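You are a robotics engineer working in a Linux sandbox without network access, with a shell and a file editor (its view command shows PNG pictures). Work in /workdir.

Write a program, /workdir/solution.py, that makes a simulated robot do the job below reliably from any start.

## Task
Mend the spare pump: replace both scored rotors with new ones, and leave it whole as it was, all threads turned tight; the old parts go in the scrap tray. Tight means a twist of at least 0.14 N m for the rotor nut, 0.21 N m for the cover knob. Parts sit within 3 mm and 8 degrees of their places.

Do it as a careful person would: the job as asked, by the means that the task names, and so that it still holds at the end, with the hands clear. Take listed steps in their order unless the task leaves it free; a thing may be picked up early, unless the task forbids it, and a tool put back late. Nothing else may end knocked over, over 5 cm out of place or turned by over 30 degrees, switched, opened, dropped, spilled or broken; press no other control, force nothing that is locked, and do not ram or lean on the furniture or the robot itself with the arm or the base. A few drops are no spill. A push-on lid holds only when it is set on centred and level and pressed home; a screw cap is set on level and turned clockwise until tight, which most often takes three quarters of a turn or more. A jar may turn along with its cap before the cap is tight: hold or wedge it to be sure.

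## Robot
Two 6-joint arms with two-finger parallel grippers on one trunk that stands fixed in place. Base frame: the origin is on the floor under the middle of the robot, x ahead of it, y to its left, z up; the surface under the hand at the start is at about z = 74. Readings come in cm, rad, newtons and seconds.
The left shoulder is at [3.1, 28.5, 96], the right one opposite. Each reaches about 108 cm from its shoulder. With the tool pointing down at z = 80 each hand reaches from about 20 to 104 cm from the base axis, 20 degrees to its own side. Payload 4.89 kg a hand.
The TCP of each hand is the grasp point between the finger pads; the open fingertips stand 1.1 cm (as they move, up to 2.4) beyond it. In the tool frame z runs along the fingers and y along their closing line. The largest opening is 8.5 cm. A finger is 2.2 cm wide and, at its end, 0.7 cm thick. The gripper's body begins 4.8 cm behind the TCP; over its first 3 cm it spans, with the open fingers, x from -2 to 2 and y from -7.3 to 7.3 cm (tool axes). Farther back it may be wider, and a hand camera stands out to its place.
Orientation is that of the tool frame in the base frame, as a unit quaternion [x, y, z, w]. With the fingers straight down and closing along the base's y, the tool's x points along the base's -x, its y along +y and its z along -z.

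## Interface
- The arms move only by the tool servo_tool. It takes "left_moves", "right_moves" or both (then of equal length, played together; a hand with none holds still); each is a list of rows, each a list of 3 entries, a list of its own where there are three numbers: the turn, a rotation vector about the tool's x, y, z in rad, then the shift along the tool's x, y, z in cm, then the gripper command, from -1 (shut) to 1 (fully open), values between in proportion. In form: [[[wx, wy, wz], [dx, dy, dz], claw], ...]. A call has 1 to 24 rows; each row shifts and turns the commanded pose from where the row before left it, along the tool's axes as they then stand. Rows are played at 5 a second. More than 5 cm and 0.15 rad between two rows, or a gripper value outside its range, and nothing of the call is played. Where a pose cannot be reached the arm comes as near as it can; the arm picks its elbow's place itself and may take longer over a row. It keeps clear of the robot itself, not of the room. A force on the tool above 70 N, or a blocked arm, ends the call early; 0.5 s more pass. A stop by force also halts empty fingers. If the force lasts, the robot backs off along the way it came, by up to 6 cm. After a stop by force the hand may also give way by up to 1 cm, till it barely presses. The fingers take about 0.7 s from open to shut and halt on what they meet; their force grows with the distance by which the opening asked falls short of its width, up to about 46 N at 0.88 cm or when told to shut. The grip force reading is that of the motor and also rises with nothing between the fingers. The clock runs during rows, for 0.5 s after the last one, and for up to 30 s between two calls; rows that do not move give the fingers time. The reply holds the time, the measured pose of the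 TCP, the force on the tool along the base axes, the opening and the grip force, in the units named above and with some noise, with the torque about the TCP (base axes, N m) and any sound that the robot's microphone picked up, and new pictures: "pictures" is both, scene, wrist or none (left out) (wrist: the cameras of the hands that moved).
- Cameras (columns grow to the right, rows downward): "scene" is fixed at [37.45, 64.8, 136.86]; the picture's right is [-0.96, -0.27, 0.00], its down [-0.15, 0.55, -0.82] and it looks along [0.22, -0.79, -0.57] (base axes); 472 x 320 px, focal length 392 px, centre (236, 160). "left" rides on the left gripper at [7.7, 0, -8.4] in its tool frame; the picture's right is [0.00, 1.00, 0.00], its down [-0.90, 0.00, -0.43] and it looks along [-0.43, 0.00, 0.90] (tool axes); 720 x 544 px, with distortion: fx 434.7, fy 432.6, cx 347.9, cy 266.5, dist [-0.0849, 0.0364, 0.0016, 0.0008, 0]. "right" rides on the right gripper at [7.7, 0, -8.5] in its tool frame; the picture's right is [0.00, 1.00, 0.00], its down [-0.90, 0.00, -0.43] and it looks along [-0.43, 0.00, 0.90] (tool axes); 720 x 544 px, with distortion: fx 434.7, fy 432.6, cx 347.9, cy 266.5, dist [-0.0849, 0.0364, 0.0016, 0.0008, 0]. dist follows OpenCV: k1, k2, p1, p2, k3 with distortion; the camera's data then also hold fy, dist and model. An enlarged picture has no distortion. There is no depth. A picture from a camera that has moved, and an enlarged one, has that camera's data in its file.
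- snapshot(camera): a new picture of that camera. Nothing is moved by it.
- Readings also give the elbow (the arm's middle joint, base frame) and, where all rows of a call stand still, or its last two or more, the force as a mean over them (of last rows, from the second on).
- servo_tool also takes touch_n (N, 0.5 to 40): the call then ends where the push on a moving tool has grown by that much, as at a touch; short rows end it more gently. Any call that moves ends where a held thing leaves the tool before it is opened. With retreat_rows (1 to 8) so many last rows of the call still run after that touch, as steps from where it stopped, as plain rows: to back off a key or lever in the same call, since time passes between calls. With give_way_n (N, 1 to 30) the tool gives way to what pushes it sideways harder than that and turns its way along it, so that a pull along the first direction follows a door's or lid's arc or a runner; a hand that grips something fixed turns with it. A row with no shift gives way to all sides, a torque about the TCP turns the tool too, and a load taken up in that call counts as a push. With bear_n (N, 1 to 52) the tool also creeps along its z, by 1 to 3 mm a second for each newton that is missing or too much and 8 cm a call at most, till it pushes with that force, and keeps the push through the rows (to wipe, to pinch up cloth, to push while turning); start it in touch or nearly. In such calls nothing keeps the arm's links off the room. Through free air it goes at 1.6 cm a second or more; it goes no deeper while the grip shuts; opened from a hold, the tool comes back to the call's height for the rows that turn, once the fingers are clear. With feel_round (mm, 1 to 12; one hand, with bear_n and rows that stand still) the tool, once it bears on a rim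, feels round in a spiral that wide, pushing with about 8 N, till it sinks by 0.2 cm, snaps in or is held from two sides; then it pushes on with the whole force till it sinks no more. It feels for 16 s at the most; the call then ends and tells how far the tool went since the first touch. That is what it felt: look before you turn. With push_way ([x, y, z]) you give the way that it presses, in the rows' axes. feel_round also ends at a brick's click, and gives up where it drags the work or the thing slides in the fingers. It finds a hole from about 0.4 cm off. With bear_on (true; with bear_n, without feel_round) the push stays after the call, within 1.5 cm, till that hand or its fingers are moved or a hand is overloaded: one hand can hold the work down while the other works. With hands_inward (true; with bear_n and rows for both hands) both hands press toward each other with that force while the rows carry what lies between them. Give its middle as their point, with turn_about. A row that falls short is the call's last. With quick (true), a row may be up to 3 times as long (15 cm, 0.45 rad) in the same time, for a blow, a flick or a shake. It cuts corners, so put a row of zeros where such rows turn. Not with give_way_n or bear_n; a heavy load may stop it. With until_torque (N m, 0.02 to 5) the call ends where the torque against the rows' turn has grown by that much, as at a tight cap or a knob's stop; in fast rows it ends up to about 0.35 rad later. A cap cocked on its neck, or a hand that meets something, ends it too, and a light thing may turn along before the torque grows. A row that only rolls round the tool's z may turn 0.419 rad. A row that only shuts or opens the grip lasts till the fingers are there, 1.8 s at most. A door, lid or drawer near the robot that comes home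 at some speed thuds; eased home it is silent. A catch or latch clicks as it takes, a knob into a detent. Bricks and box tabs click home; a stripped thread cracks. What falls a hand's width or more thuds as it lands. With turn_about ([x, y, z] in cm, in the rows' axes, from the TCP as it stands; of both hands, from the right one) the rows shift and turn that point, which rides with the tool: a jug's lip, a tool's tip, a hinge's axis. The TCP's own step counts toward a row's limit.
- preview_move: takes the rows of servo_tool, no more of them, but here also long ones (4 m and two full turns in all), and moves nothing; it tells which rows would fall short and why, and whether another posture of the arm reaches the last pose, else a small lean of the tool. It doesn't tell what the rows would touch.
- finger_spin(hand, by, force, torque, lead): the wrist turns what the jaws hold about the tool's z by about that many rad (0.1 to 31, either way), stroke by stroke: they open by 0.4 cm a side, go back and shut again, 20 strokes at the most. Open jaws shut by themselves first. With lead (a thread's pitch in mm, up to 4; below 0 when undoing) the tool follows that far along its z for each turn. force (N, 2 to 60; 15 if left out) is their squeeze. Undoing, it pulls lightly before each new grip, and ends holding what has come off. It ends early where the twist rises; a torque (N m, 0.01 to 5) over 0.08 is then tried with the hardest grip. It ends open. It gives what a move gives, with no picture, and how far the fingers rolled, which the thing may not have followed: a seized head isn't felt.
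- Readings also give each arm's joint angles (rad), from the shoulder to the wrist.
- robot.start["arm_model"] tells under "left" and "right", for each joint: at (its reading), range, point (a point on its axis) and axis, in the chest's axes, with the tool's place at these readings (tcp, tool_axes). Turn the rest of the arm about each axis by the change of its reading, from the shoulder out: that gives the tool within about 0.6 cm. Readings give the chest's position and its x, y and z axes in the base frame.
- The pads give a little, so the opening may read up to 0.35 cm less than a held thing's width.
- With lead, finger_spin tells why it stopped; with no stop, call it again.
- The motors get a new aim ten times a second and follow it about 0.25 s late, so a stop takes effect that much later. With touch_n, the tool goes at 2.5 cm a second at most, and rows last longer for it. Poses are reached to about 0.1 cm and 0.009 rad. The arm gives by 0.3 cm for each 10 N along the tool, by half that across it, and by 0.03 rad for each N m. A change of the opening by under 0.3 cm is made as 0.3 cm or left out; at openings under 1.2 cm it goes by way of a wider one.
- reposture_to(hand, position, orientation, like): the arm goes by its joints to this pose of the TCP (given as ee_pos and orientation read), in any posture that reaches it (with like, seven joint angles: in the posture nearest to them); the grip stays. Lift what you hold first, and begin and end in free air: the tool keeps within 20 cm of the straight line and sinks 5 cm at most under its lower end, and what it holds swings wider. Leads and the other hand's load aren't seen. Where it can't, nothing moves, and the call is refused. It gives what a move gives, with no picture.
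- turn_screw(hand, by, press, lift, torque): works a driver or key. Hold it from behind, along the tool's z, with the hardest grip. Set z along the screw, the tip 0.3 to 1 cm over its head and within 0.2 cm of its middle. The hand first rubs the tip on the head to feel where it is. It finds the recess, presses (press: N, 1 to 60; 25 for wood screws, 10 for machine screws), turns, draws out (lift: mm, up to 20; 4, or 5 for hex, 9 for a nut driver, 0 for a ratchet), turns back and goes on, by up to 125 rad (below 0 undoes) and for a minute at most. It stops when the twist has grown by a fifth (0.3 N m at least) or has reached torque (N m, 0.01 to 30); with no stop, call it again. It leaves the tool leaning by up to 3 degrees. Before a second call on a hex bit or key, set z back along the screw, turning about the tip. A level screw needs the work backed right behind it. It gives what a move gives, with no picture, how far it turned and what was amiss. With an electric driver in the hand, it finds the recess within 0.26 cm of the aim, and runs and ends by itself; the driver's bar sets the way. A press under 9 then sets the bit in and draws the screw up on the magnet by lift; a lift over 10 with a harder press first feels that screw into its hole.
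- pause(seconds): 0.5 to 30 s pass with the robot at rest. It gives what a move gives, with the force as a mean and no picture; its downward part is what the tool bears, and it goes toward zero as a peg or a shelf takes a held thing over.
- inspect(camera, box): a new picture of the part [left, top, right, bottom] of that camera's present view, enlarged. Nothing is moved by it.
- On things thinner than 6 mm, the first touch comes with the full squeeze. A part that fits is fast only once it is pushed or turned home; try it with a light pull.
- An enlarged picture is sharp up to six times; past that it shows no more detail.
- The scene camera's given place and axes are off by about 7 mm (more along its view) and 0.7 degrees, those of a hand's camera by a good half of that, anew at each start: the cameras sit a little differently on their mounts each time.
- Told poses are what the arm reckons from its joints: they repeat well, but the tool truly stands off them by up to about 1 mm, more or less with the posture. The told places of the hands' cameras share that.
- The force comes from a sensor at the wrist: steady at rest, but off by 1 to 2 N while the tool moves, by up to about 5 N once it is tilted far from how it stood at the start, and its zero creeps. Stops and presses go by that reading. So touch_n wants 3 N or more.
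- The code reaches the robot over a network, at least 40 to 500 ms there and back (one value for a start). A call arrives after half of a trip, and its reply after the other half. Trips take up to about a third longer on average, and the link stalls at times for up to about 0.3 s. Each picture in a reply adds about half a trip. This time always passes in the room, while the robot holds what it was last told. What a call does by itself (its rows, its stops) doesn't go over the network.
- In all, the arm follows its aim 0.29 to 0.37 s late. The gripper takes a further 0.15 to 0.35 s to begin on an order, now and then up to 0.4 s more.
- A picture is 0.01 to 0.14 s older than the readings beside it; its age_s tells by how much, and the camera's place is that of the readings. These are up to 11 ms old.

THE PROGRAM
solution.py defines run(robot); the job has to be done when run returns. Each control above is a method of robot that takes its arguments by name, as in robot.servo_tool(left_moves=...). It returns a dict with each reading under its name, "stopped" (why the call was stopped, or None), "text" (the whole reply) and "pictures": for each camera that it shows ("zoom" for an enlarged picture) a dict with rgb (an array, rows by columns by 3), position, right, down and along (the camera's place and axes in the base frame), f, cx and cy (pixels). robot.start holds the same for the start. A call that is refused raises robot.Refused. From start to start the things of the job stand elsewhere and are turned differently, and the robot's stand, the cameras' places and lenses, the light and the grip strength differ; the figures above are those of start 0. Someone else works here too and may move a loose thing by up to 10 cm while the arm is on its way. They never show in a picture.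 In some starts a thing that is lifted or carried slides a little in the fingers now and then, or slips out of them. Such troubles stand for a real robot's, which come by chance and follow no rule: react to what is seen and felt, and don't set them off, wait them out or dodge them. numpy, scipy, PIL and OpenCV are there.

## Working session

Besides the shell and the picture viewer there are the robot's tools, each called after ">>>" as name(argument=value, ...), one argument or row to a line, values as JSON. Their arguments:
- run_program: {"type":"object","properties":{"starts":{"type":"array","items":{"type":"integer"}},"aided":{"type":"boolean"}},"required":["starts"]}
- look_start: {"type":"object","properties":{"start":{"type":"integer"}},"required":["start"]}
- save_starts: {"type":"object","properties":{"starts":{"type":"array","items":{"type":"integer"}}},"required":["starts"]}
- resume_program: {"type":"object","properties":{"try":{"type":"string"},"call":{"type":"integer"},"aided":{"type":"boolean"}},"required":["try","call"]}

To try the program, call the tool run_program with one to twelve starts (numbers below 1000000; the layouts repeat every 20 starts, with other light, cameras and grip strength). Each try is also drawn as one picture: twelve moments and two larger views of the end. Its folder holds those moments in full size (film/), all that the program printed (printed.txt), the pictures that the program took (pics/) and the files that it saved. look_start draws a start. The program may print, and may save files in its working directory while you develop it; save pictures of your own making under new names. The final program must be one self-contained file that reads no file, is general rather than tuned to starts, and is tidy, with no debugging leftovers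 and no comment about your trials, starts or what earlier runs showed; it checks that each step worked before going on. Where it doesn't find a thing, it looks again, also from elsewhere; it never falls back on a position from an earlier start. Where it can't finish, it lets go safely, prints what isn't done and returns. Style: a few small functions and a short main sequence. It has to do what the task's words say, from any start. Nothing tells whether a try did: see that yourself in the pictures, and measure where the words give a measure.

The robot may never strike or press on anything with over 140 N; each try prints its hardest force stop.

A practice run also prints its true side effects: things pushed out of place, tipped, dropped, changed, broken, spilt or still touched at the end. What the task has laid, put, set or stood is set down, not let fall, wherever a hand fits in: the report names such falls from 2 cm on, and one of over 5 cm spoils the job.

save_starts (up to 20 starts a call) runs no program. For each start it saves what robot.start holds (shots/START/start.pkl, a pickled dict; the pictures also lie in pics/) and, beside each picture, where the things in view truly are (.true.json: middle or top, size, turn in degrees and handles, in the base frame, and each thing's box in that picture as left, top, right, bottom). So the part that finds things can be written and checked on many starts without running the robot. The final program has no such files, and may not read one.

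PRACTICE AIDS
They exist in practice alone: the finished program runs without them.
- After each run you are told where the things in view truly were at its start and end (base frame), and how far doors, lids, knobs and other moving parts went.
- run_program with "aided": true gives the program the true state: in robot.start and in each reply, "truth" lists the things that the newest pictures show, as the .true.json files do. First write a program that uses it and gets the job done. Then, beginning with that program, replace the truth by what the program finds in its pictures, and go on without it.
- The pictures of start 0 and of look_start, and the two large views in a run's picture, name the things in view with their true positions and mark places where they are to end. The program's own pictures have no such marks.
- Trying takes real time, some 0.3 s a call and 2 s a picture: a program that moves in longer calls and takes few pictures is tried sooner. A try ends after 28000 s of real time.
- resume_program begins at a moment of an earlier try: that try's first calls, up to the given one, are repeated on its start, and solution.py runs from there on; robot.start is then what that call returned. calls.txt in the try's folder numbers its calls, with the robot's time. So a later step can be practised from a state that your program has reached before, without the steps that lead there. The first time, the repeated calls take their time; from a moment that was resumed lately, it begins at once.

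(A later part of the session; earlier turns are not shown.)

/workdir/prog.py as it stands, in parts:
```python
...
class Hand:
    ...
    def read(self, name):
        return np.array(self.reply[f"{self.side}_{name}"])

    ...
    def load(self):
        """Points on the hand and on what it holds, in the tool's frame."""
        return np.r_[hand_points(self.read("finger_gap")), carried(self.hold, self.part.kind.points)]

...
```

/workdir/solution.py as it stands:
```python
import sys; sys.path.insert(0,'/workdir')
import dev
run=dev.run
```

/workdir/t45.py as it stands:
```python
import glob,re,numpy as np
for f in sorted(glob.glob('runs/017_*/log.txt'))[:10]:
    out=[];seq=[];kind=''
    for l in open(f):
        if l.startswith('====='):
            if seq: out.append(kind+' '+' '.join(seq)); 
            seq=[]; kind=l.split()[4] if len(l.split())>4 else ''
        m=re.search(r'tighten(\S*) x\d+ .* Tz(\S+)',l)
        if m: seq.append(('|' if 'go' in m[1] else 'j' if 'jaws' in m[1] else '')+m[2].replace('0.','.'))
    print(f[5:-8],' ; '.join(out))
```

```bash
cd /workdir && grep -il "crack\|sound\|heard" runs/028_*/log.txt; grep -ih "crack\|sound\|heard" runs/028_*/log.txt | cut -c1-60,150-400 | head; sed -i 's/017_/028_/; s/\[:10\]/[:12]/' t45.py; python3 t45.py; grep -n "tighten" runs/028_start20/log.txt | tail -16 | cut -c1-250; cat runs/027_start0/exp.txt
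```

```text
028_start20 nut |.01 j.01 .25 .29 .23 .28 ; nut |-.01 j.02 .16 .23 .18 .21 .2 .23 .26 ; knob |-.01 j-.01 .5 .37 .45 .34 ; knob |-.01 j.02 .43 .38 .36 .43
028_start21 nut |.01 j-.01 .2 .19 .25 .25 .22 ; nut |.01 j.0 .21 .24 .21 .26 ; knob |-.01 j.0 .32 .29 .48 .42 ; knob |.0 j.0 .19 .36 .42 .33
028_start22 nut |.0 j.0 .22 .22 .24 .24 ; nut |-.02 j-.01 .24 .27 .18 .25 ; knob |.0 j.01 .4 .28 .35 .38 ; knob |-.02 j-.02 .43 .35 .39 .3
028_start23 nut |.02 j.01 .26 .29 .22 .22 .19 .17 .25 .25 .29 ; nut |.0 j.0 .19 .27 .25 .22 ; knob |.01 j.02 .42 .28 .37 .39 ; knob |.01 j.02 .49 .35 .46 .34
028_start24 nut |-.01 j-.01 .25 .24 .29 .22 ; nut |.01 j.01 .28 .28 .26 .34 ; knob |-.01 j.0 .42 .41 .48 .42 ; knob |-.03 j.0 .47 .36 .43 .36
028_start25 nut |.01 j.01 .24 .25 .24 .26 ; nut |-.01 j.02 .2 .24 .18 .23 ; knob |.01 j.0 .21 .39 .44 .36 ; knob |-.02 j-.01 .18 .33 .42 .31
028_start26 nut |.0 j.05 .23 .28 .27 .31 ; nut |.02 j.01 .25 .28 .24 .26 ; knob |-.01 j-.01 .19 .36 .43 .33 ; knob |-.01 j.01 .49 .35 .4 .33
028_start27 nut |.03 j.03 .29 .25 .22 .26 .2 .24 .25 .26 .27 ; nut |-.02 j-.02 .18 .21 .2 .15 .19 .19 .21 .22 ; knob |.03 j.07 .41 .41 .43 .34 ; knob |-.02 j.0 .12 .4 .4 .25
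028_start28 nut |-.04 j-.03 .18 .16 .21 .15 .19 .16 .18 .22 ; nut |-.04 j-.11 .17 .21 .14 .18 .15 .18 .21 .18 ; knob |.0 j-.02 .35 .36 .39 .4 ; knob |-.05 j-.01 .34 .24 .35 .25 .36
028_start29 nut |.02 j.02 .22 .26 .31 .26 ; nut |.03 j.02 .23 .23 .25 .23 .27 .31 ; knob |.04 j.08 .5 .38 .39 .38 ; knob |.02 j.01 .38 .29 .4 .37 .39
028_start30 nut |-.01 j-.02 .2 .21 .21 .26 ; nut |-.01 j.0 .21 .22 .21 .23 ; knob |.0 j.04 .4 .28 .47 .39 ; knob |-.02 j-.03 .4 .32 .38 .28
028_start31 nut |.0 j.0 .24 .23 .3 .18 ; nut |.0 j.0 .22 .23 .23 .19 .23 .22 .24 ; knob |.0 j.03 .49 .43 .47 .35 ; knob |-.01 j.01 .42 .34 .38 .32
602:416 1014.2 r put_on>screw_on>tighten x8 [71.56 -1.68 85.52] y53.5 t0.0 e[ 0.    0.07 -0.  ] F[ 1.4 -0.5  0.6] Tz0.21 g2.2 w-0.56   
603:417 1017.5 r put_on>screw_on>tighten x8 [71.58 -1.69 85.52] y39.5 t0.0 e[ 0.02  0.06 -0.  ] F[ 0.9 -0.9  0.5] Tz0.2 g2.2 w-0.31   
604:418 1019.9 r put_on>screw_on>tighten x8 [71.62 -1.69 85.54] y25.8 t0.0 e[0.06 0.06 0.02] F[ 1.5 -0.2  0. ] Tz0.23 g2.2 w-0.07   
605:419 1022.3 r put_on>screw_on>tighten x8 [71.61 -1.73 85.56] y12.1 t0.1 e[0.05 0.02 0.04] F[ 1.6 -0.5  0.2] Tz0.26 g2.2 w0.17   
677:479 1173.1 l tighten>wind_back>go x8 [71.54  7.25 87.86] y66.0 t0.1 e[ 0.02 -0.01  0.02] F[-0.3  0.7  1.1] Tz-0.01 g3.97 w1.46   
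678:480 1174.7 l screw_on>tighten>jaws x1 [71.53  7.25 87.87] y66.0 t0.1 e[-0.01 -0.    0.01] F[-2.3  1.2  2.1] Tz-0.01 g2.87 w1.46   
679:481 1177.1 l put_on>screw_on>tighten x8 [71.55  7.27 87.86] y53.0 t0.1 e[0.01 0.02 0.  ] F[-0.6  0.1  0.7] Tz0.5 g2.87 w1.23   
680:482 1179.5 l put_on>screw_on>tighten x8 [71.52  7.25 87.86] y39.3 t0.2 e[-0.02 -0.    0.  ] F[-1.2  0.7  1.2] Tz0.37 g2.87 w0.99   
681:483 1181.9 l put_on>screw_on>tighten x8 [71.56  7.26 87.86] y25.3 t0.2 e[0.02 0.01 0.  ] F[-0.2  0.5  0.5] Tz0.45 g2.87 w0.75   
682:484 1184.4 l put_on>screw_on>tighten x8 [71.55  7.26 87.83] y11.7 t0.3 e[ 0.01  0.01 -0.03] F[0.2 0.1 0.9] Tz0.34 g2.87 w0.51   
723:520 1289.8 r tighten>wind_back>go x8 [71.49 -6.3  87.76] y102.8 t0.5 e[0.01 0.   0.01] F[0.8 0.5 0. ] Tz-0.01 g3.89 w-1.47   
724:521 1291.5 r screw_on>tighten>jaws x1 [71.51 -6.3  87.78] y102.8 t0.5 e[0.02 0.   0.02] F[0.9 0.1 0.6] Tz0.02 g2.87 w-1.47   
725:522 1294.0 r put_on>screw_on>tighten x8 [71.51 -6.29 87.77] y89.7 t0.5 e[0.02 0.01 0.01] F[0.6 0.5 0.7] Tz0.43 g2.87 w-1.24   
726:523 1296.3 r put_on>screw_on>tighten x8 [71.51 -6.28 87.77] y75.8 t0.4 e[0.02 0.02 0.01] F[1.1 0.3 0.4] Tz0.38 g2.87 w-1.00   
727:524 1298.8 r put_on>screw_on>tighten x8 [71.5  -6.3  87.77] y62.5 t0.4 e[0.01 0.   0.01] F[ 2.1  0.2 -0.2] Tz0.36 g2.87 w-0.77   
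728:525 1301.2 r put_on>screw_on>tighten x8 [71.51 -6.29 87.77] y48.5 t0.3 e[0.02 0.01 0.01] F[1.3 0.  0.6] Tz0.43 g2.87 w-0.53   
== left open -90.0 [0.0, 0.0, 0.01]
shut -90.0 [-0.02, 0.03, 0.02]
 back -67.0
 spin 0.05 -89.0 the twist at the wrist rose to the torque asked for ['fingers rolled: 0.279', 'strokes: 2']
 spin 0.14 -93.0 the twist at the wrist rose to the torque asked for ['fingers rolled: 0.0', 'strokes: 2']
 spin 0.21 -98.0 the twist at the wrist rose to the torque asked for ['fingers rolled: 0.0', 'strokes: 2']
 spin 0.21 -99.0 the twist at the wrist rose to the torque asked for ['fingers rolled: 0.0', 'strokes: 2']
 spin 0.26 -98.0 the twist at the wrist rose to the torque asked for ['fingers rolled: 0.0', 'strokes: 2']
 spin 0.32 -100.0 the twist at the wrist rose to the torque asked for ['fingers rolled: 0.0', 'strokes: 2']
 spin 0.45 -105.0 None ['fingers rolled: 1.501', 'strokes: 2']
== right open -90.0 [0.04, 0.03, 0.04]
shut -90.0 [0.15, 0.08, 0.06]
 back -67.0
 seat -90.0
 run 0.03 8 0.43 -101.0
 run 0.03 8 0.47 -102.0
 run 0.06 8 0.49 -102.0
 run 0.12 4 0.47 -102.0
 run 0.24 3 0.4 -103.0
 run 0.4 2 0.43 -105.0
zero [0.05, 0.04, 0.05]
 one 0.15 0.41 -105.0
 one 0.15 0.52 -105.0
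 one 0.15 0.36 -105.0
 one 0.15 0.44 -105.0
 one 0.15 0.5 -106.0
 one 0.15 0.41 -106.0
 one 0.15 0.38 -106.0
 one 0.15 0.39 -106.0
 one 0.4 0.41 -106.0
 one 0.4 0.36 -106.0
 one 0.4 0.51 -107.0
 one 0.4 0.41 -107.0
 one 0.4 0.44 -107.0
 one 0.4 0.34 -107.0
 one 0.4 0.52 -107.0
 one 0.4 0.42 -107.0
```

```bash
cd /workdir && ls runs/028_start20 | head -20; tail -3 runs/028_start20/calls.txt; cat runs/028_start20/printed.txt | tail -3; python3 - <<'E'
import pickle,glob
for f in sorted(glob.glob('runs/017_*/finds.pkl'))+sorted(glob.glob('runs/028_*/finds.pkl')):
    try: F,T=pickle.load(open(f,'rb'))
    except Exception as e: print(f,e); continue
    out=[]
    for n in sorted(T)[-4:]:
        out.append((n,[(round(t['centre'][1]),round(t['centre'][2],1),t['yaw']) for t in T[n] if t['name']=='cover knob']))
    print(f[5:-10],out)
E
```

```text
calls.txt
film
film.png
finds.pkl
log.txt
pics
poses.pkl
printed.txt
solution.py
states.pkl
534 1314.4 s servo_tool
535 1314.6 s snapshot
536 1317.9 s servo_tool
[251 616s] scored rotor~ [295 709s] new rotor~ [536 1318s] END  cpu 55 mem 294
017_start11 [(423, [(9, 76.2, 46.0), (-18, 76.2, 46.0)]), (427, [(9, 76.2, 46.0), (-18, 76.2, 46.0)]), (471, [(2, 84.5, -162.0), (-18, 76.2, 46.0)]), (475, [(2, 84.5, -162.0), (-18, 76.2, 46.0)])]
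017_start13 [(471, [(9, 76.2, -109.0), (-15, 76.2, 46.0)]), (475, [(9, 76.2, -109.0), (-15, 76.2, 46.0)]), (513, [(2, 84.5, 43.0), (-15, 76.2, 46.0)]), (517, [(2, 84.5, 43.0), (-15, 76.2, 46.0)])]
017_start17 [(412, [(16, 76.2, 46.0), (-14, 76.2, 46.0)]), (416, [(16, 76.2, 46.0), (-14, 76.2, 46.0)]), (453, [(7, 84.5, -158.0), (-14, 76.2, 46.0)]), (457, [(7, 84.5, -158.0), (-14, 76.2, 46.0)])]
017_start2 [(431, [(15, 76.2, 46.0), (-14, 76.2, 46.0)]), (435, [(15, 76.2, 46.0), (-14, 76.2, 46.0)]), (471, [(7, 84.5, -158.0), (-14, 76.2, 46.0)]), (475, [(7, 84.5, -158.0), (-14, 76.2, 46.0)])]
017_start4 [(460, [(7, 84.5, -161.0), (-14, 76.2, 46.0)]), (464, [(7, 84.5, -161.0), (-14, 76.2, 46.0)]), (472, [(7, 84.5, -161.0), (-14, 76.2, -148.0)]), (476, [(7, 84.5, -161.0), (-14, 76.2, -148.0)])]
017_start5 [(461, [(15, 76.2, 47.0), (-14, 76.2, 46.0)]), (465, [(15, 76.2, 47.0), (-14, 76.2, 46.0)]), (505, [(7, 84.5, -166.0), (-14, 76.2, 46.0)]), (509, [(7, 84.5, -166.0), (-14, 76.2, 46.0)])]
017_start6 [(461, [(15, 76.2, 46.0), (-12, 76.2, 47.0)]), (465, [(15, 76.2, 46.0), (-12, 76.2, 47.0)]), (502, [(7, 84.5, -160.0), (-12, 76.2, 47.0)]), (506, [(7, 84.5, -160.0), (-12, 76.2, 47.0)])]
017_start7 [(411, [(15, 76.2, 47.0), (-11, 76.2, 46.0)]), (415, [(15, 76.2, 47.0), (-11, 76.2, 46.0)]), (452, [(7, 84.5, -160.0), (-11, 76.2, 46.0)]), (456, [(7, 84.5, -160.0), (-11, 76.2, 46.0)])]
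017_start8 [(425, [(10, 76.2, 46.0), (-18, 76.2, 46.0)]), (429, [(10, 76.2, 46.0), (-18, 76.2, 46.0)]), (471, [(2, 84.5, -162.0), (-18, 76.2, 46.0)]), (475, [(2, 84.5, -162.0), (-18, 76.2, 46.0)])]
017_start9 [(401, [(14, 76.2, 45.0), (-14, 76.2, 47.0)]), (405, [(14, 76.2, 45.0), (-14, 76.2, 47.0)]), (443, [(7, 84.5, -162.0), (-14, 76.2, 47.0)]), (447, [(7, 84.5, -162.0), (-14, 76.2, 47.0)])]
028_start20 [(529, [(7, 84.5, -165.0), (-6, 84.5, -163.0)]), (531, [(7, 84.5, -165.0), (-6, 84.5, -163.0)]), (533, [(7, 84.5, -165.0), (-6, 84.5, -163.0)]), (535, [(7, 84.5, -165.0), (-6, 84.5, -163.0)])]
028_start21 [(548, [(2, 84.5, -170.0), (-11, 84.5, -161.0)]), (550, [(2, 84.5, -170.0), (-11, 84.5, -161.0)]), (552, [(2, 84.5, -170.0), (-11, 84.5, -161.0)]), (554, [(2, 84.5, -170.0), (-11, 84.5, -161.0)])]
028_start22 [(497, [(7, 84.5, -167.0), (-6, 84.5, -155.0)]), (499, [(7, 84.5, -167.0), (-6, 84.5, -155.0)]), (501, [(7, 84.5, -167.0), (-6, 84.5, -155.0)]), (503, [(7, 84.5, -167.0), (-6, 84.5, -155.0)])]
028_start23 [(548, [(7, 84.5, 12.0), (-6, 84.5, -157.0)]), (550, [(7, 84.5, 12.0), (-6, 84.5, -157.0)]), (552, [(7, 84.5, 12.0), (-6, 84.5, -157.0)]), (554, [(7, 84.5, 12.0), (-6, 84.5, -157.0)])]
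028_start24 [(544, [(7, 84.5, -131.0), (-6, 84.5, -153.0)]), (546, [(7, 84.5, -131.0), (-6, 84.5, -153.0)]), (548, [(7, 84.5, -131.0), (-6, 84.5, -153.0)]), (550, [(7, 84.5, -131.0), (-6, 84.5, -153.0)])]
028_start25 [(501, [(7, 84.5, -159.0), (-6, 84.5, -159.0)]), (503, [(7, 84.5, -159.0), (-6, 84.5, -159.0)]), (505, [(7, 84.5, -159.0), (-6, 84.5, -159.0)]), (507, [(7, 84.5, -159.0), (-6, 84.5, -159.0)])]
028_start26 [(546, [(7, 84.5, -156.0), (-6, 84.5, -163.0)]), (548, [(7, 84.5, -156.0), (-6, 84.5, -163.0)]), (550, [(7, 84.5, -156.0), (-6, 84.5, -163.0)]), (552, [(7, 84.5, -156.0), (-6, 84.5, -163.0)])]
028_start27 [(513, [(7, 84.5, -160.0), (-6, 84.5, -155.0)]), (515, [(7, 84.5, -160.0), (-6, 84.5, -155.0)]), (517, [(7, 84.5, -160.0), (-6, 84.5, -155.0)]), (519, [(7, 84.5, -160.0), (-6, 84.5, -155.0)])]
028_start28 [(531, [(2, 84.5, -161.0), (-11, 84.5, -163.0)]), (533, [(2, 84.5, -161.0), (-11, 84.5, -163.0)]), (535, [(2, 84.5, -161.0), (-11, 84.5, -163.0)]), (537, [(2, 84.5, -161.0), (-11, 84.5, -163.0)])]
028_start29 [(500, [(7, 84.5, -166.0), (-6, 84.5, -162.0)]), (502, [(7, 84.5, -166.0), (-6, 84.5, -162.0)]), (504, [(7, 84.5, -166.0), (-6, 84.5, -162.0)]), (506, [(7, 84.5, -166.0), (-6, 84.5, -162.0)])]
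028_start30 [(544, [(2, 84.5, -159.0), (-11, 84.5, -162.0)]), (546, [(2, 84.5, -159.0), (-11, 84.5, -162.0)]), (548, [(2, 84.5, -159.0), (-11, 84.5, -162.0)]), (550, [(2, 84.5, -159.0), (-11, 84.5, -162.0)])]
028_start31 [(492, [(2, 84.5, -164.0), (-11, 84.5, -161.0)]), (494, [(2, 84.5, -164.0), (-11, 84.5, -161.0)]), (496, [(2, 84.5, -164.0), (-11, 84.5, -161.0)]), (498, [(2, 84.5, -164.0), (-11, 84.5, -161.0)])]
```

```bash
cd /workdir && cp prog.py solution.py && python3 -m pyflakes solution.py; python3 -c "import ast;ast.parse(open('solution.py').read())"
```

```text
python3.13: No module named pyflakes
```

>>> run_program(
  starts=[212,213,214,215,216,217,218,219,220,221,222,223],
)

```text
start 212: the program ran to its end; ended at 1273 s after 505 calls; force stops 0; side effects: none; picture: runs/029_start212/film.png
truly, at the start (base frame, cm): new rotor middle [82.4, 16.8, 75.8], turned 159.0 degrees; new rotor middle [56.3, -9.2, 75.8], turned 67.0 degrees; pump cover middle [71.5, -4.5, 83.3], turned -90.0 degrees; cover knob middle [71.5, 2.3, 84.5], turned -90.0 degrees; cover knob middle [71.5, -11.3, 84.5], turned -90.0 degrees; scrap tray top [61.4, -37.4, 74.4], turned -109.0 degrees; scrap tray middle [61.4, -37.4, 75.5], turned -109.0 degrees
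truly, at the end (base frame, cm): pump cover middle [71.6, -4.5, 83.3], turned -90.0 degrees; cover knob middle [71.5, 2.3, 84.5], turned -171.0 degrees; cover knob middle [71.5, -11.3, 84.5], turned -164.0 degrees; scored rotor middle [65.1, -38.6, 76.2], turned -90.0 degrees; scored rotor middle [58.0, -36.2, 76.2], turned -120.0 degrees; scrap tray top [61.4, -37.4, 74.4], turned -109.0 degrees; scrap tray middle [61.4, -37.4, 75.5], turned -109.0 degrees

start 213: the program ran to its end; ended at 1382 s after 589 calls; force stops 0; side effects: none; picture: runs/029_start213/film.png
truly, at the start (base frame, cm): new rotor middle [78.2, 9.7, 75.8], turned 120.0 degrees; new rotor middle [74.3, 23.8, 75.8], turned 27.0 degrees; pump cover middle [71.5, -4.5, 83.3], turned -90.0 degrees; cover knob middle [71.5, 2.3, 84.5], turned -90.0 degrees; cover knob middle [71.5, -11.3, 84.5], turned -90.0 degrees; scrap tray top [63.9, -27.5, 74.4], turned -65.0 degrees; scrap tray middle [63.9, -27.5, 75.5], turned -65.0 degrees
truly, at the end (base frame, cm): pump cover middle [71.6, -4.5, 83.3], turned -90.0 degrees; cover knob middle [71.5, 2.3, 84.5], turned -171.0 degrees; cover knob middle [71.5, -11.3, 84.5], turned 62.0 degrees; scored rotor middle [60.6, -29.4, 76.2], turned -44.0 degrees; scored rotor middle [67.4, -26.2, 76.2], turned -90.0 degrees; scrap tray top [63.9, -27.5, 74.4], turned -65.0 degrees; scrap tray middle [63.9, -27.5, 75.5], turned -65.0 degrees
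Mishap: the scored rotor slipped out of the fingers.
Mishap: the cover knob isn't between the fingers.

start 214: the program ran to its end; ended at 1265 s after 512 calls; force stops 0; side effects: none; picture: runs/029_start214/film.png
truly, at the start (base frame, cm): new rotor middle [66.3, 0.7, 75.8], turned 172.0 degrees; new rotor middle [82.6, 23.4, 75.8], turned 51.0 degrees; pump cover middle [81.5, 0.5, 83.3], turned -90.0 degrees; cover knob middle [81.5, 7.3, 84.5], turned -90.0 degrees; cover knob middle [81.5, -6.3, 84.5], turned -90.0 degrees; scrap tray top [68.7, -20.1, 74.4], turned -127.0 degrees; scrap tray middle [68.7, -20.1, 75.5], turned -127.0 degrees
truly, at the end (base frame, cm): pump cover middle [81.5, 0.4, 83.3], turned -90.0 degrees; cover knob middle [81.5, 7.3, 84.5], turned 53.0 degrees; cover knob middle [81.5, -6.3, 84.5], turned -166.0 degrees; scored rotor middle [65.7, -18.0, 76.2], turned 29.0 degrees; scored rotor middle [71.9, -22.6, 76.2], turned -105.0 degrees; scrap tray top [68.7, -20.1, 74.4], turned -127.0 degrees; scrap tray middle [68.7, -20.1, 75.5], turned -127.0 degrees
Mishap: the cover knob slipped out of the fingers.

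start 215: the program ran to its end; ended at 1339 s after 569 calls; force stops 0; side effects: none; picture: runs/029_start215/film.png
truly, at the start (base frame, cm): new rotor middle [72.0, 2.4, 75.8], turned 92.0 degrees; new rotor middle [75.8, 19.9, 75.8], turned -29.0 degrees; pump cover middle [81.5, 0.5, 83.3], turned -90.0 degrees; cover knob middle [81.5, 7.3, 84.5], turned -90.0 degrees; cover knob middle [81.5, -6.3, 84.5], turned -90.0 degrees; scrap tray top [79.1, -36.3, 74.4], turned -97.0 degrees; scrap tray middle [79.1, -36.3, 75.5], turned -97.0 degrees
truly, at the end (base frame, cm): pump cover middle [81.6, 0.4, 83.3], turned -90.0 degrees; cover knob middle [81.5, 7.3, 84.5], turned -159.0 degrees; cover knob middle [81.5, -6.3, 84.5], turned -164.0 degrees; scored rotor middle [83.1, -36.7, 76.2], turned -75.0 degrees; scored rotor middle [75.6, -35.9, 76.2], turned -120.0 degrees; scrap tray top [79.1, -36.3, 74.4], turned -97.0 degrees; scrap tray middle [79.1, -36.3, 75.5], turned -97.0 degrees; pump leaflet middle [105.6, -7.4, 87.3], turned -83.0 degrees
Mishap: the rotor nut slipped out of the fingers.
Mishap: the rotor nut slipped out of the fingers.
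Mishap: something is in the way of the fingers at the rotor nut.
Mishap: the rotor nut slipped out of the fingers.
Mishap: the rotor nut slipped out of the fingers.

start 216: the program ran to its end; ended at 1485 s after 535 calls; force stops 0; side effects: none; picture: runs/029_start216/film.png
truly, at the start (base frame, cm): new rotor middle [66.3, 18.1, 75.8], turned 1.0 degrees; new rotor middle [55.8, 28.0, 75.8], turned 72.0 degrees; pump cover middle [66.5, 0.5, 83.3], turned -90.0 degrees; cover knob middle [66.5, 7.3, 84.5], turned -90.0 degrees; cover knob middle [66.5, -6.3, 84.5], turned -90.0 degrees; scrap tray top [74.5, -33.2, 74.4], turned -126.0 degrees; scrap tray middle [74.5, -33.2, 75.5], turned -126.0 degrees; pump leaflet middle [89.2, 3.0, 87.3], turned -81.0 degrees
truly, at the end (base frame, cm): pump cover middle [66.5, 0.5, 83.3], turned -90.0 degrees; cover knob middle [66.5, 7.3, 84.5], turned -161.0 degrees; cover knob middle [66.5, -6.3, 84.5], turned -159.0 degrees; scored rotor middle [77.7, -35.7, 76.2], turned -105.0 degrees; scored rotor middle [71.5, -31.3, 76.2], turned -120.0 degrees; scrap tray top [74.5, -33.2, 74.4], turned -126.0 degrees; scrap tray middle [74.5, -33.2, 75.5], turned -126.0 degrees
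Mishap: the new rotor isn't between the fingers.

start 217: the program ran to its end; ended at 1437 s after 621 calls; force stops 0; side effects: none; picture: runs/029_start217/film.png
truly, at the start (base frame, cm): new rotor middle [74.1, 12.3, 75.8], turned 53.0 degrees; new rotor middle [84.2, 17.5, 75.8], turned -50.0 degrees; pump cover middle [81.5, 0.5, 83.3], turned -90.0 degrees; cover knob middle [81.5, 7.3, 84.5], turned -90.0 degrees; cover knob middle [81.5, -6.3, 84.5], turned -90.0 degrees; scrap tray top [74.7, -26.6, 74.4], turned -75.0 degrees; scrap tray middle [74.7, -26.6, 75.5], turned -75.0 degrees
truly, at the end (base frame, cm): pump cover middle [81.5, 0.4, 83.3], turned -90.0 degrees; cover knob middle [81.5, 7.3, 84.5], turned -165.0 degrees; cover knob middle [81.5, -6.3, 84.5], turned -166.0 degrees; scored rotor middle [71.1, -27.6, 76.2], turned -45.0 degrees; scored rotor middle [78.5, -25.6, 76.2], turned -105.0 degrees; scrap tray top [74.8, -26.6, 74.4], turned -75.0 degrees; scrap tray middle [74.8, -26.6, 75.5], turned -75.0 degrees
Mishap: the rotor nut isn't between the fingers.
Mishap: the rotor nut slipped out of the fingers.
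Mishap: the rotor nut's thread didn't catch.
Mishap: the rotor nut slipped out of the fingers.

start 218: the program ran to its end; ended at 1262 s after 504 calls; force stops 0; side effects: none; picture: runs/029_start218/film.png
truly, at the start (base frame, cm): new rotor middle [84.4, 22.8, 75.8], turned 61.0 degrees; new rotor middle [73.7, 26.2, 75.8], turned 54.0 degrees; pump cover middle [81.5, 0.5, 83.3], turned -90.0 degrees; cover knob middle [81.5, 7.3, 84.5], turned -90.0 degrees; cover knob middle [81.5, -6.3, 84.5], turned -90.0 degrees; scrap tray top [72.3, -29.5, 74.4], turned -70.0 degrees; scrap tray middle [72.3, -29.5, 75.5], turned -70.0 degrees
truly, at the end (base frame, cm): pump cover middle [81.5, 0.4, 83.3], turned -90.0 degrees; cover knob middle [81.5, 7.3, 84.5], turned -160.0 degrees; cover knob middle [81.5, -6.3, 84.5], turned -158.0 degrees; scored rotor middle [69.0, -30.9, 76.2], turned -45.0 degrees; scored rotor middle [75.9, -28.2, 76.2], turned -89.0 degrees; scrap tray top [72.3, -29.5, 74.4], turned -70.0 degrees; scrap tray middle [72.3, -29.5, 75.5], turned -70.0 degrees

start 219: the program ran to its end; ended at 1239 s after 506 calls; force stops 0; side effects: none; picture: runs/029_start219/film.png
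truly, at the start (base frame, cm): new rotor middle [73.1, 21.5, 75.8], turned -46.0 degrees; new rotor middle [68.2, 6.5, 75.8], turned 4.0 degrees; pump cover middle [81.5, 0.5, 83.3], turned -90.0 degrees; cover knob middle [81.5, 7.3, 84.5], turned -90.0 degrees; cover knob middle [81.5, -6.3, 84.5], turned -90.0 degrees; scrap tray top [72.9, -28.9, 74.4], turned -103.0 degrees; scrap tray middle [72.9, -28.9, 75.5], turned -103.0 degrees
truly, at the end (base frame, cm): pump cover middle [81.6, 0.4, 83.3], turned -90.0 degrees; cover knob middle [81.5, 7.3, 84.5], turned -156.0 degrees; cover knob middle [81.5, -6.3, 84.5], turned -157.0 degrees; scored rotor middle [76.7, -30.0, 76.2], turned -75.0 degrees; scored rotor middle [69.4, -28.1, 76.2], turned -105.0 degrees; scrap tray top [72.9, -28.9, 74.4], turned -103.0 degrees; scrap tray middle [72.9, -28.9, 75.5], turned -103.0 degrees

start 220: the program ran to its end; ended at 1330 s after 501 calls; force stops 0; side effects: none; picture: runs/029_start220/film.png
truly, at the start (base frame, cm): new rotor middle [49.4, 18.1, 75.8], turned -159.0 degrees; new rotor middle [68.9, 14.5, 75.8], turned -166.0 degrees; pump cover middle [71.5, 0.5, 83.3], turned -90.0 degrees; cover knob middle [71.5, 7.3, 84.5], turned -90.0 degrees; cover knob middle [71.5, -6.3, 84.5], turned -90.0 degrees; scrap tray top [67.4, -28.2, 74.4], turned -117.0 degrees; scrap tray middle [67.4, -28.2, 75.5], turned -117.0 degrees; pump leaflet middle [93.8, 5.0, 87.3], turned -85.0 degrees
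truly, at the end (base frame, cm): pump cover middle [71.5, 0.5, 83.3], turned -90.0 degrees; cover knob middle [71.5, 7.3, 84.5], turned -169.0 degrees; cover knob middle [71.5, -6.3, 84.5], turned -160.0 degrees; scored rotor middle [71.0, -30.0, 76.2], turned -90.0 degrees; scored rotor middle [64.2, -26.6, 76.2], turned -105.0 degrees; scrap tray top [67.4, -28.2, 74.4], turned -117.0 degrees; scrap tray middle [67.4, -28.2, 75.5], turned -117.0 degrees

start 221: the program ran to its end; ended at 1320 s after 564 calls; force stops 0; side effects: none; picture: runs/029_start221/film.png
truly, at the start (base frame, cm): new rotor middle [58.8, 11.4, 75.8], turned 86.0 degrees; new rotor middle [79.7, 14.3, 75.8], turned -58.0 degrees; pump cover middle [76.5, -4.5, 83.3], turned -90.0 degrees; cover knob middle [76.5, 2.3, 84.5], turned -90.0 degrees; cover knob middle [76.5, -11.3, 84.5], turned -90.0 degrees; scrap tray top [66.5, -29.1, 74.4], turned -118.0 degrees; scrap tray middle [66.5, -29.1, 75.5], turned -118.0 degrees
truly, at the end (base frame, cm): pump cover middle [76.5, -4.5, 83.3], turned -90.0 degrees; cover knob middle [76.5, 2.3, 84.5], turned 135.0 degrees; cover knob middle [76.5, -11.3, 84.5], turned -161.0 degrees; scored rotor middle [70.1, -31.0, 76.2], turned -90.0 degrees; scored rotor middle [63.3, -27.5, 76.2], turned -105.0 degrees; scrap tray top [66.5, -29.1, 74.4], turned -118.0 degrees; scrap tray middle [66.5, -29.1, 75.5], turned -118.0 degrees
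Mishap: the cover isn't between the fingers.
Mishap: the cover knob doesn't run down its thread as it should.

start 222: the program ran to its end; ended at 1266 s after 537 calls; force stops 0; side effects: none; picture: runs/029_start222/film.png
truly, at the start (base frame, cm): new rotor middle [66.2, 26.8, 75.8], turned -39.0 degrees; new rotor middle [78.0, 15.6, 75.8], turned 125.0 degrees; pump cover middle [71.5, 0.5, 83.3], turned -90.0 degrees; cover knob middle [71.5, 7.3, 84.5], turned -90.0 degrees; cover knob middle [71.5, -6.3, 84.5], turned -90.0 degrees; scrap tray top [73.4, -32.2, 74.4], turned -100.0 degrees; scrap tray middle [73.4, -32.2, 75.5], turned -100.0 degrees
truly, at the end (base frame, cm): pump cover middle [71.5, 0.4, 83.3], turned -90.0 degrees; cover knob middle [71.5, 7.3, 84.5], turned -161.0 degrees; cover knob middle [71.5, -6.3, 84.5], turned -156.0 degrees; scored rotor middle [77.2, -32.9, 76.2], turned -75.0 degrees; scored rotor middle [69.8, -31.6, 75.9], turned 95.0 degrees; scrap tray top [73.4, -32.2, 74.4], turned -100.0 degrees; scrap tray middle [73.4, -32.2, 75.5], turned -100.0 degrees
Mishap: the scored rotor slipped out of the fingers.

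start 223: the program ran to its end; ended at 1226 s after 536 calls; force stops 0; side effects: none; picture: runs/029_start223/film.png
truly, at the start (base frame, cm): new rotor middle [87.6, -3.3, 75.8], turned 34.0 degrees; new rotor middle [65.1, -8.3, 75.8], turned -18.0 degrees; pump cover middle [76.5, 0.5, 83.3], turned -90.0 degrees; cover knob middle [76.5, 7.3, 84.5], turned -90.0 degrees; cover knob middle [76.5, -6.3, 84.5], turned -90.0 degrees; scrap tray top [80.7, -26.6, 74.4], turned -105.0 degrees; scrap tray middle [80.7, -26.6, 75.5], turned -105.0 degrees
truly, at the end (base frame, cm): pump cover middle [76.4, 0.5, 83.3], turned -90.0 degrees; cover knob middle [76.5, 7.3, 84.5], turned -158.0 degrees; cover knob middle [76.5, -6.3, 84.5], turned -155.0 degrees; scored rotor middle [84.5, -27.6, 76.2], turned -75.0 degrees; scored rotor middle [77.2, -25.7, 76.2], turned -105.0 degrees; scrap tray top [80.7, -26.6, 74.4], turned -105.0 degrees; scrap tray middle [80.7, -26.6, 75.5], turned -105.0 degrees
```

```bash
cd /workdir && cmp prog.py solution.py && echo same; ls runs | tail -13; ls runs/029_start221; ls runs/029_start221/film; tail -130 runs/029_start221/calls.txt | awk '{printf "%s:%s:%s ", $1,$2,substr($4,1,4)}'; echo; cat runs/029_start221/printed.txt
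```

```text
same
028_start31
029_start212
029_start213
029_start214
029_start215
029_start216
029_start217
029_start218
029_start219
029_start220
029_start221
029_start222
029_start223
calls.txt
film
film.png
pics
printed.txt
solution.py
00_0s.png
01_39s.png
02_89s.png
03_153s.png
04_218s.png
05_308s.png
06_439s.png
07_615s.png
08_803s.png
09_991s.png
10_1159s.png
11_1320s.png
435:977.5:serv 436:981.4:serv 437:982.7:serv 438:984.5:serv 439:988.4:serv 440:991.1:serv 441:991.2:snap 442:993.8:serv 443:995.4:serv 444:998.3:serv 445:998.4:snap 446:999.7:serv 447:1001.8:serv 448:1003.1:serv 449:1006.3:serv 450:1007.4:serv 451:1008.3:serv 452:1010.4:serv 453:1011.4:serv 454:1012.7:serv 455:1013.6:serv 456:1014.7:serv 457:1015.6:serv 458:1016.8:serv 459:1020.3:serv 460:1025.4:serv 461:1026.5:serv 462:1032.0:serv 463:1038.4:serv 464:1043.3:serv 465:1045.2:serv 466:1046.5:serv 467:1048.0:serv 468:1051.1:serv 469:1051.2:snap 470:1054.1:serv 471:1054.2:snap 472:1057.5:serv 473:1057.6:snap 474:1064.6:serv 475:1067.7:serv 476:1067.8:snap 477:1069.1:serv 478:1071.2:serv 479:1075.1:serv 480:1076.3:serv 481:1081.6:serv 482:1086.3:serv 483:1087.5:serv 484:1092.8:serv 485:1097.3:serv 486:1098.5:serv 487:1100.0:serv 488:1100.9:serv 489:1102.0:serv 490:1105.7:serv 491:1110.8:serv 492:1112.0:serv 493:1117.7:serv 494:1122.8:serv 495:1127.8:serv 496:1133.3:serv 497:1138.2:serv 498:1144.2:serv 499:1149.1:serv 500:1154.4:serv 501:1159.3:serv 502:1165.5:serv 503:1170.9:serv 504:1174.7:serv 505:1177.4:serv 506:1178.9:serv 507:1181.2:serv 508:1183.5:serv 509:1185.9:serv 510:1188.2:serv 511:1189.5:serv 512:1191.0:serv 513:1194.7:serv 514:1197.9:serv 515:1198.0:snap 516:1200.4:serv 517:1201.9:serv 518:1205.1:serv 519:1205.2:snap 520:1206.4:serv 521:1208.6:serv 522:1209.9:serv 523:1212.8:serv 524:1214.5:serv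 525:1215.5:serv 526:1216.6:serv 527:1217.5:serv 528:1219.0:serv 529:1220.0:serv 530:1221.3:serv 531:1222.4:serv 532:1223.5:serv 533:1226.6:serv 534:1231.8:serv 535:1232.9:serv 536:1238.6:serv 537:1244.5:serv 538:1249.4:serv 539:1254.9:serv 540:1259.8:serv 541:1264.5:serv 542:1269.5:serv 543:1274.2:serv 544:1279.1:serv 545:1283.4:serv 546:1288.4:serv 547:1292.1:serv 548:1294.8:serv 549:1296.1:serv 550:1298.5:serv 551:1300.8:serv 552:1303.1:serv 553:1305.4:serv 554:1306.8:serv 555:1308.3:serv 556:1311.2:serv 557:1311.3:snap 558:1312.9:serv 559:1313.0:snap 560:1315.2:serv 561:1315.3:snap 562:1316.8:serv 563:1316.9:snap 564:1319.7:serv 
Mishap: the cover isn't between the fingers.
Mishap: the cover knob doesn't run down its thread as it should.
```

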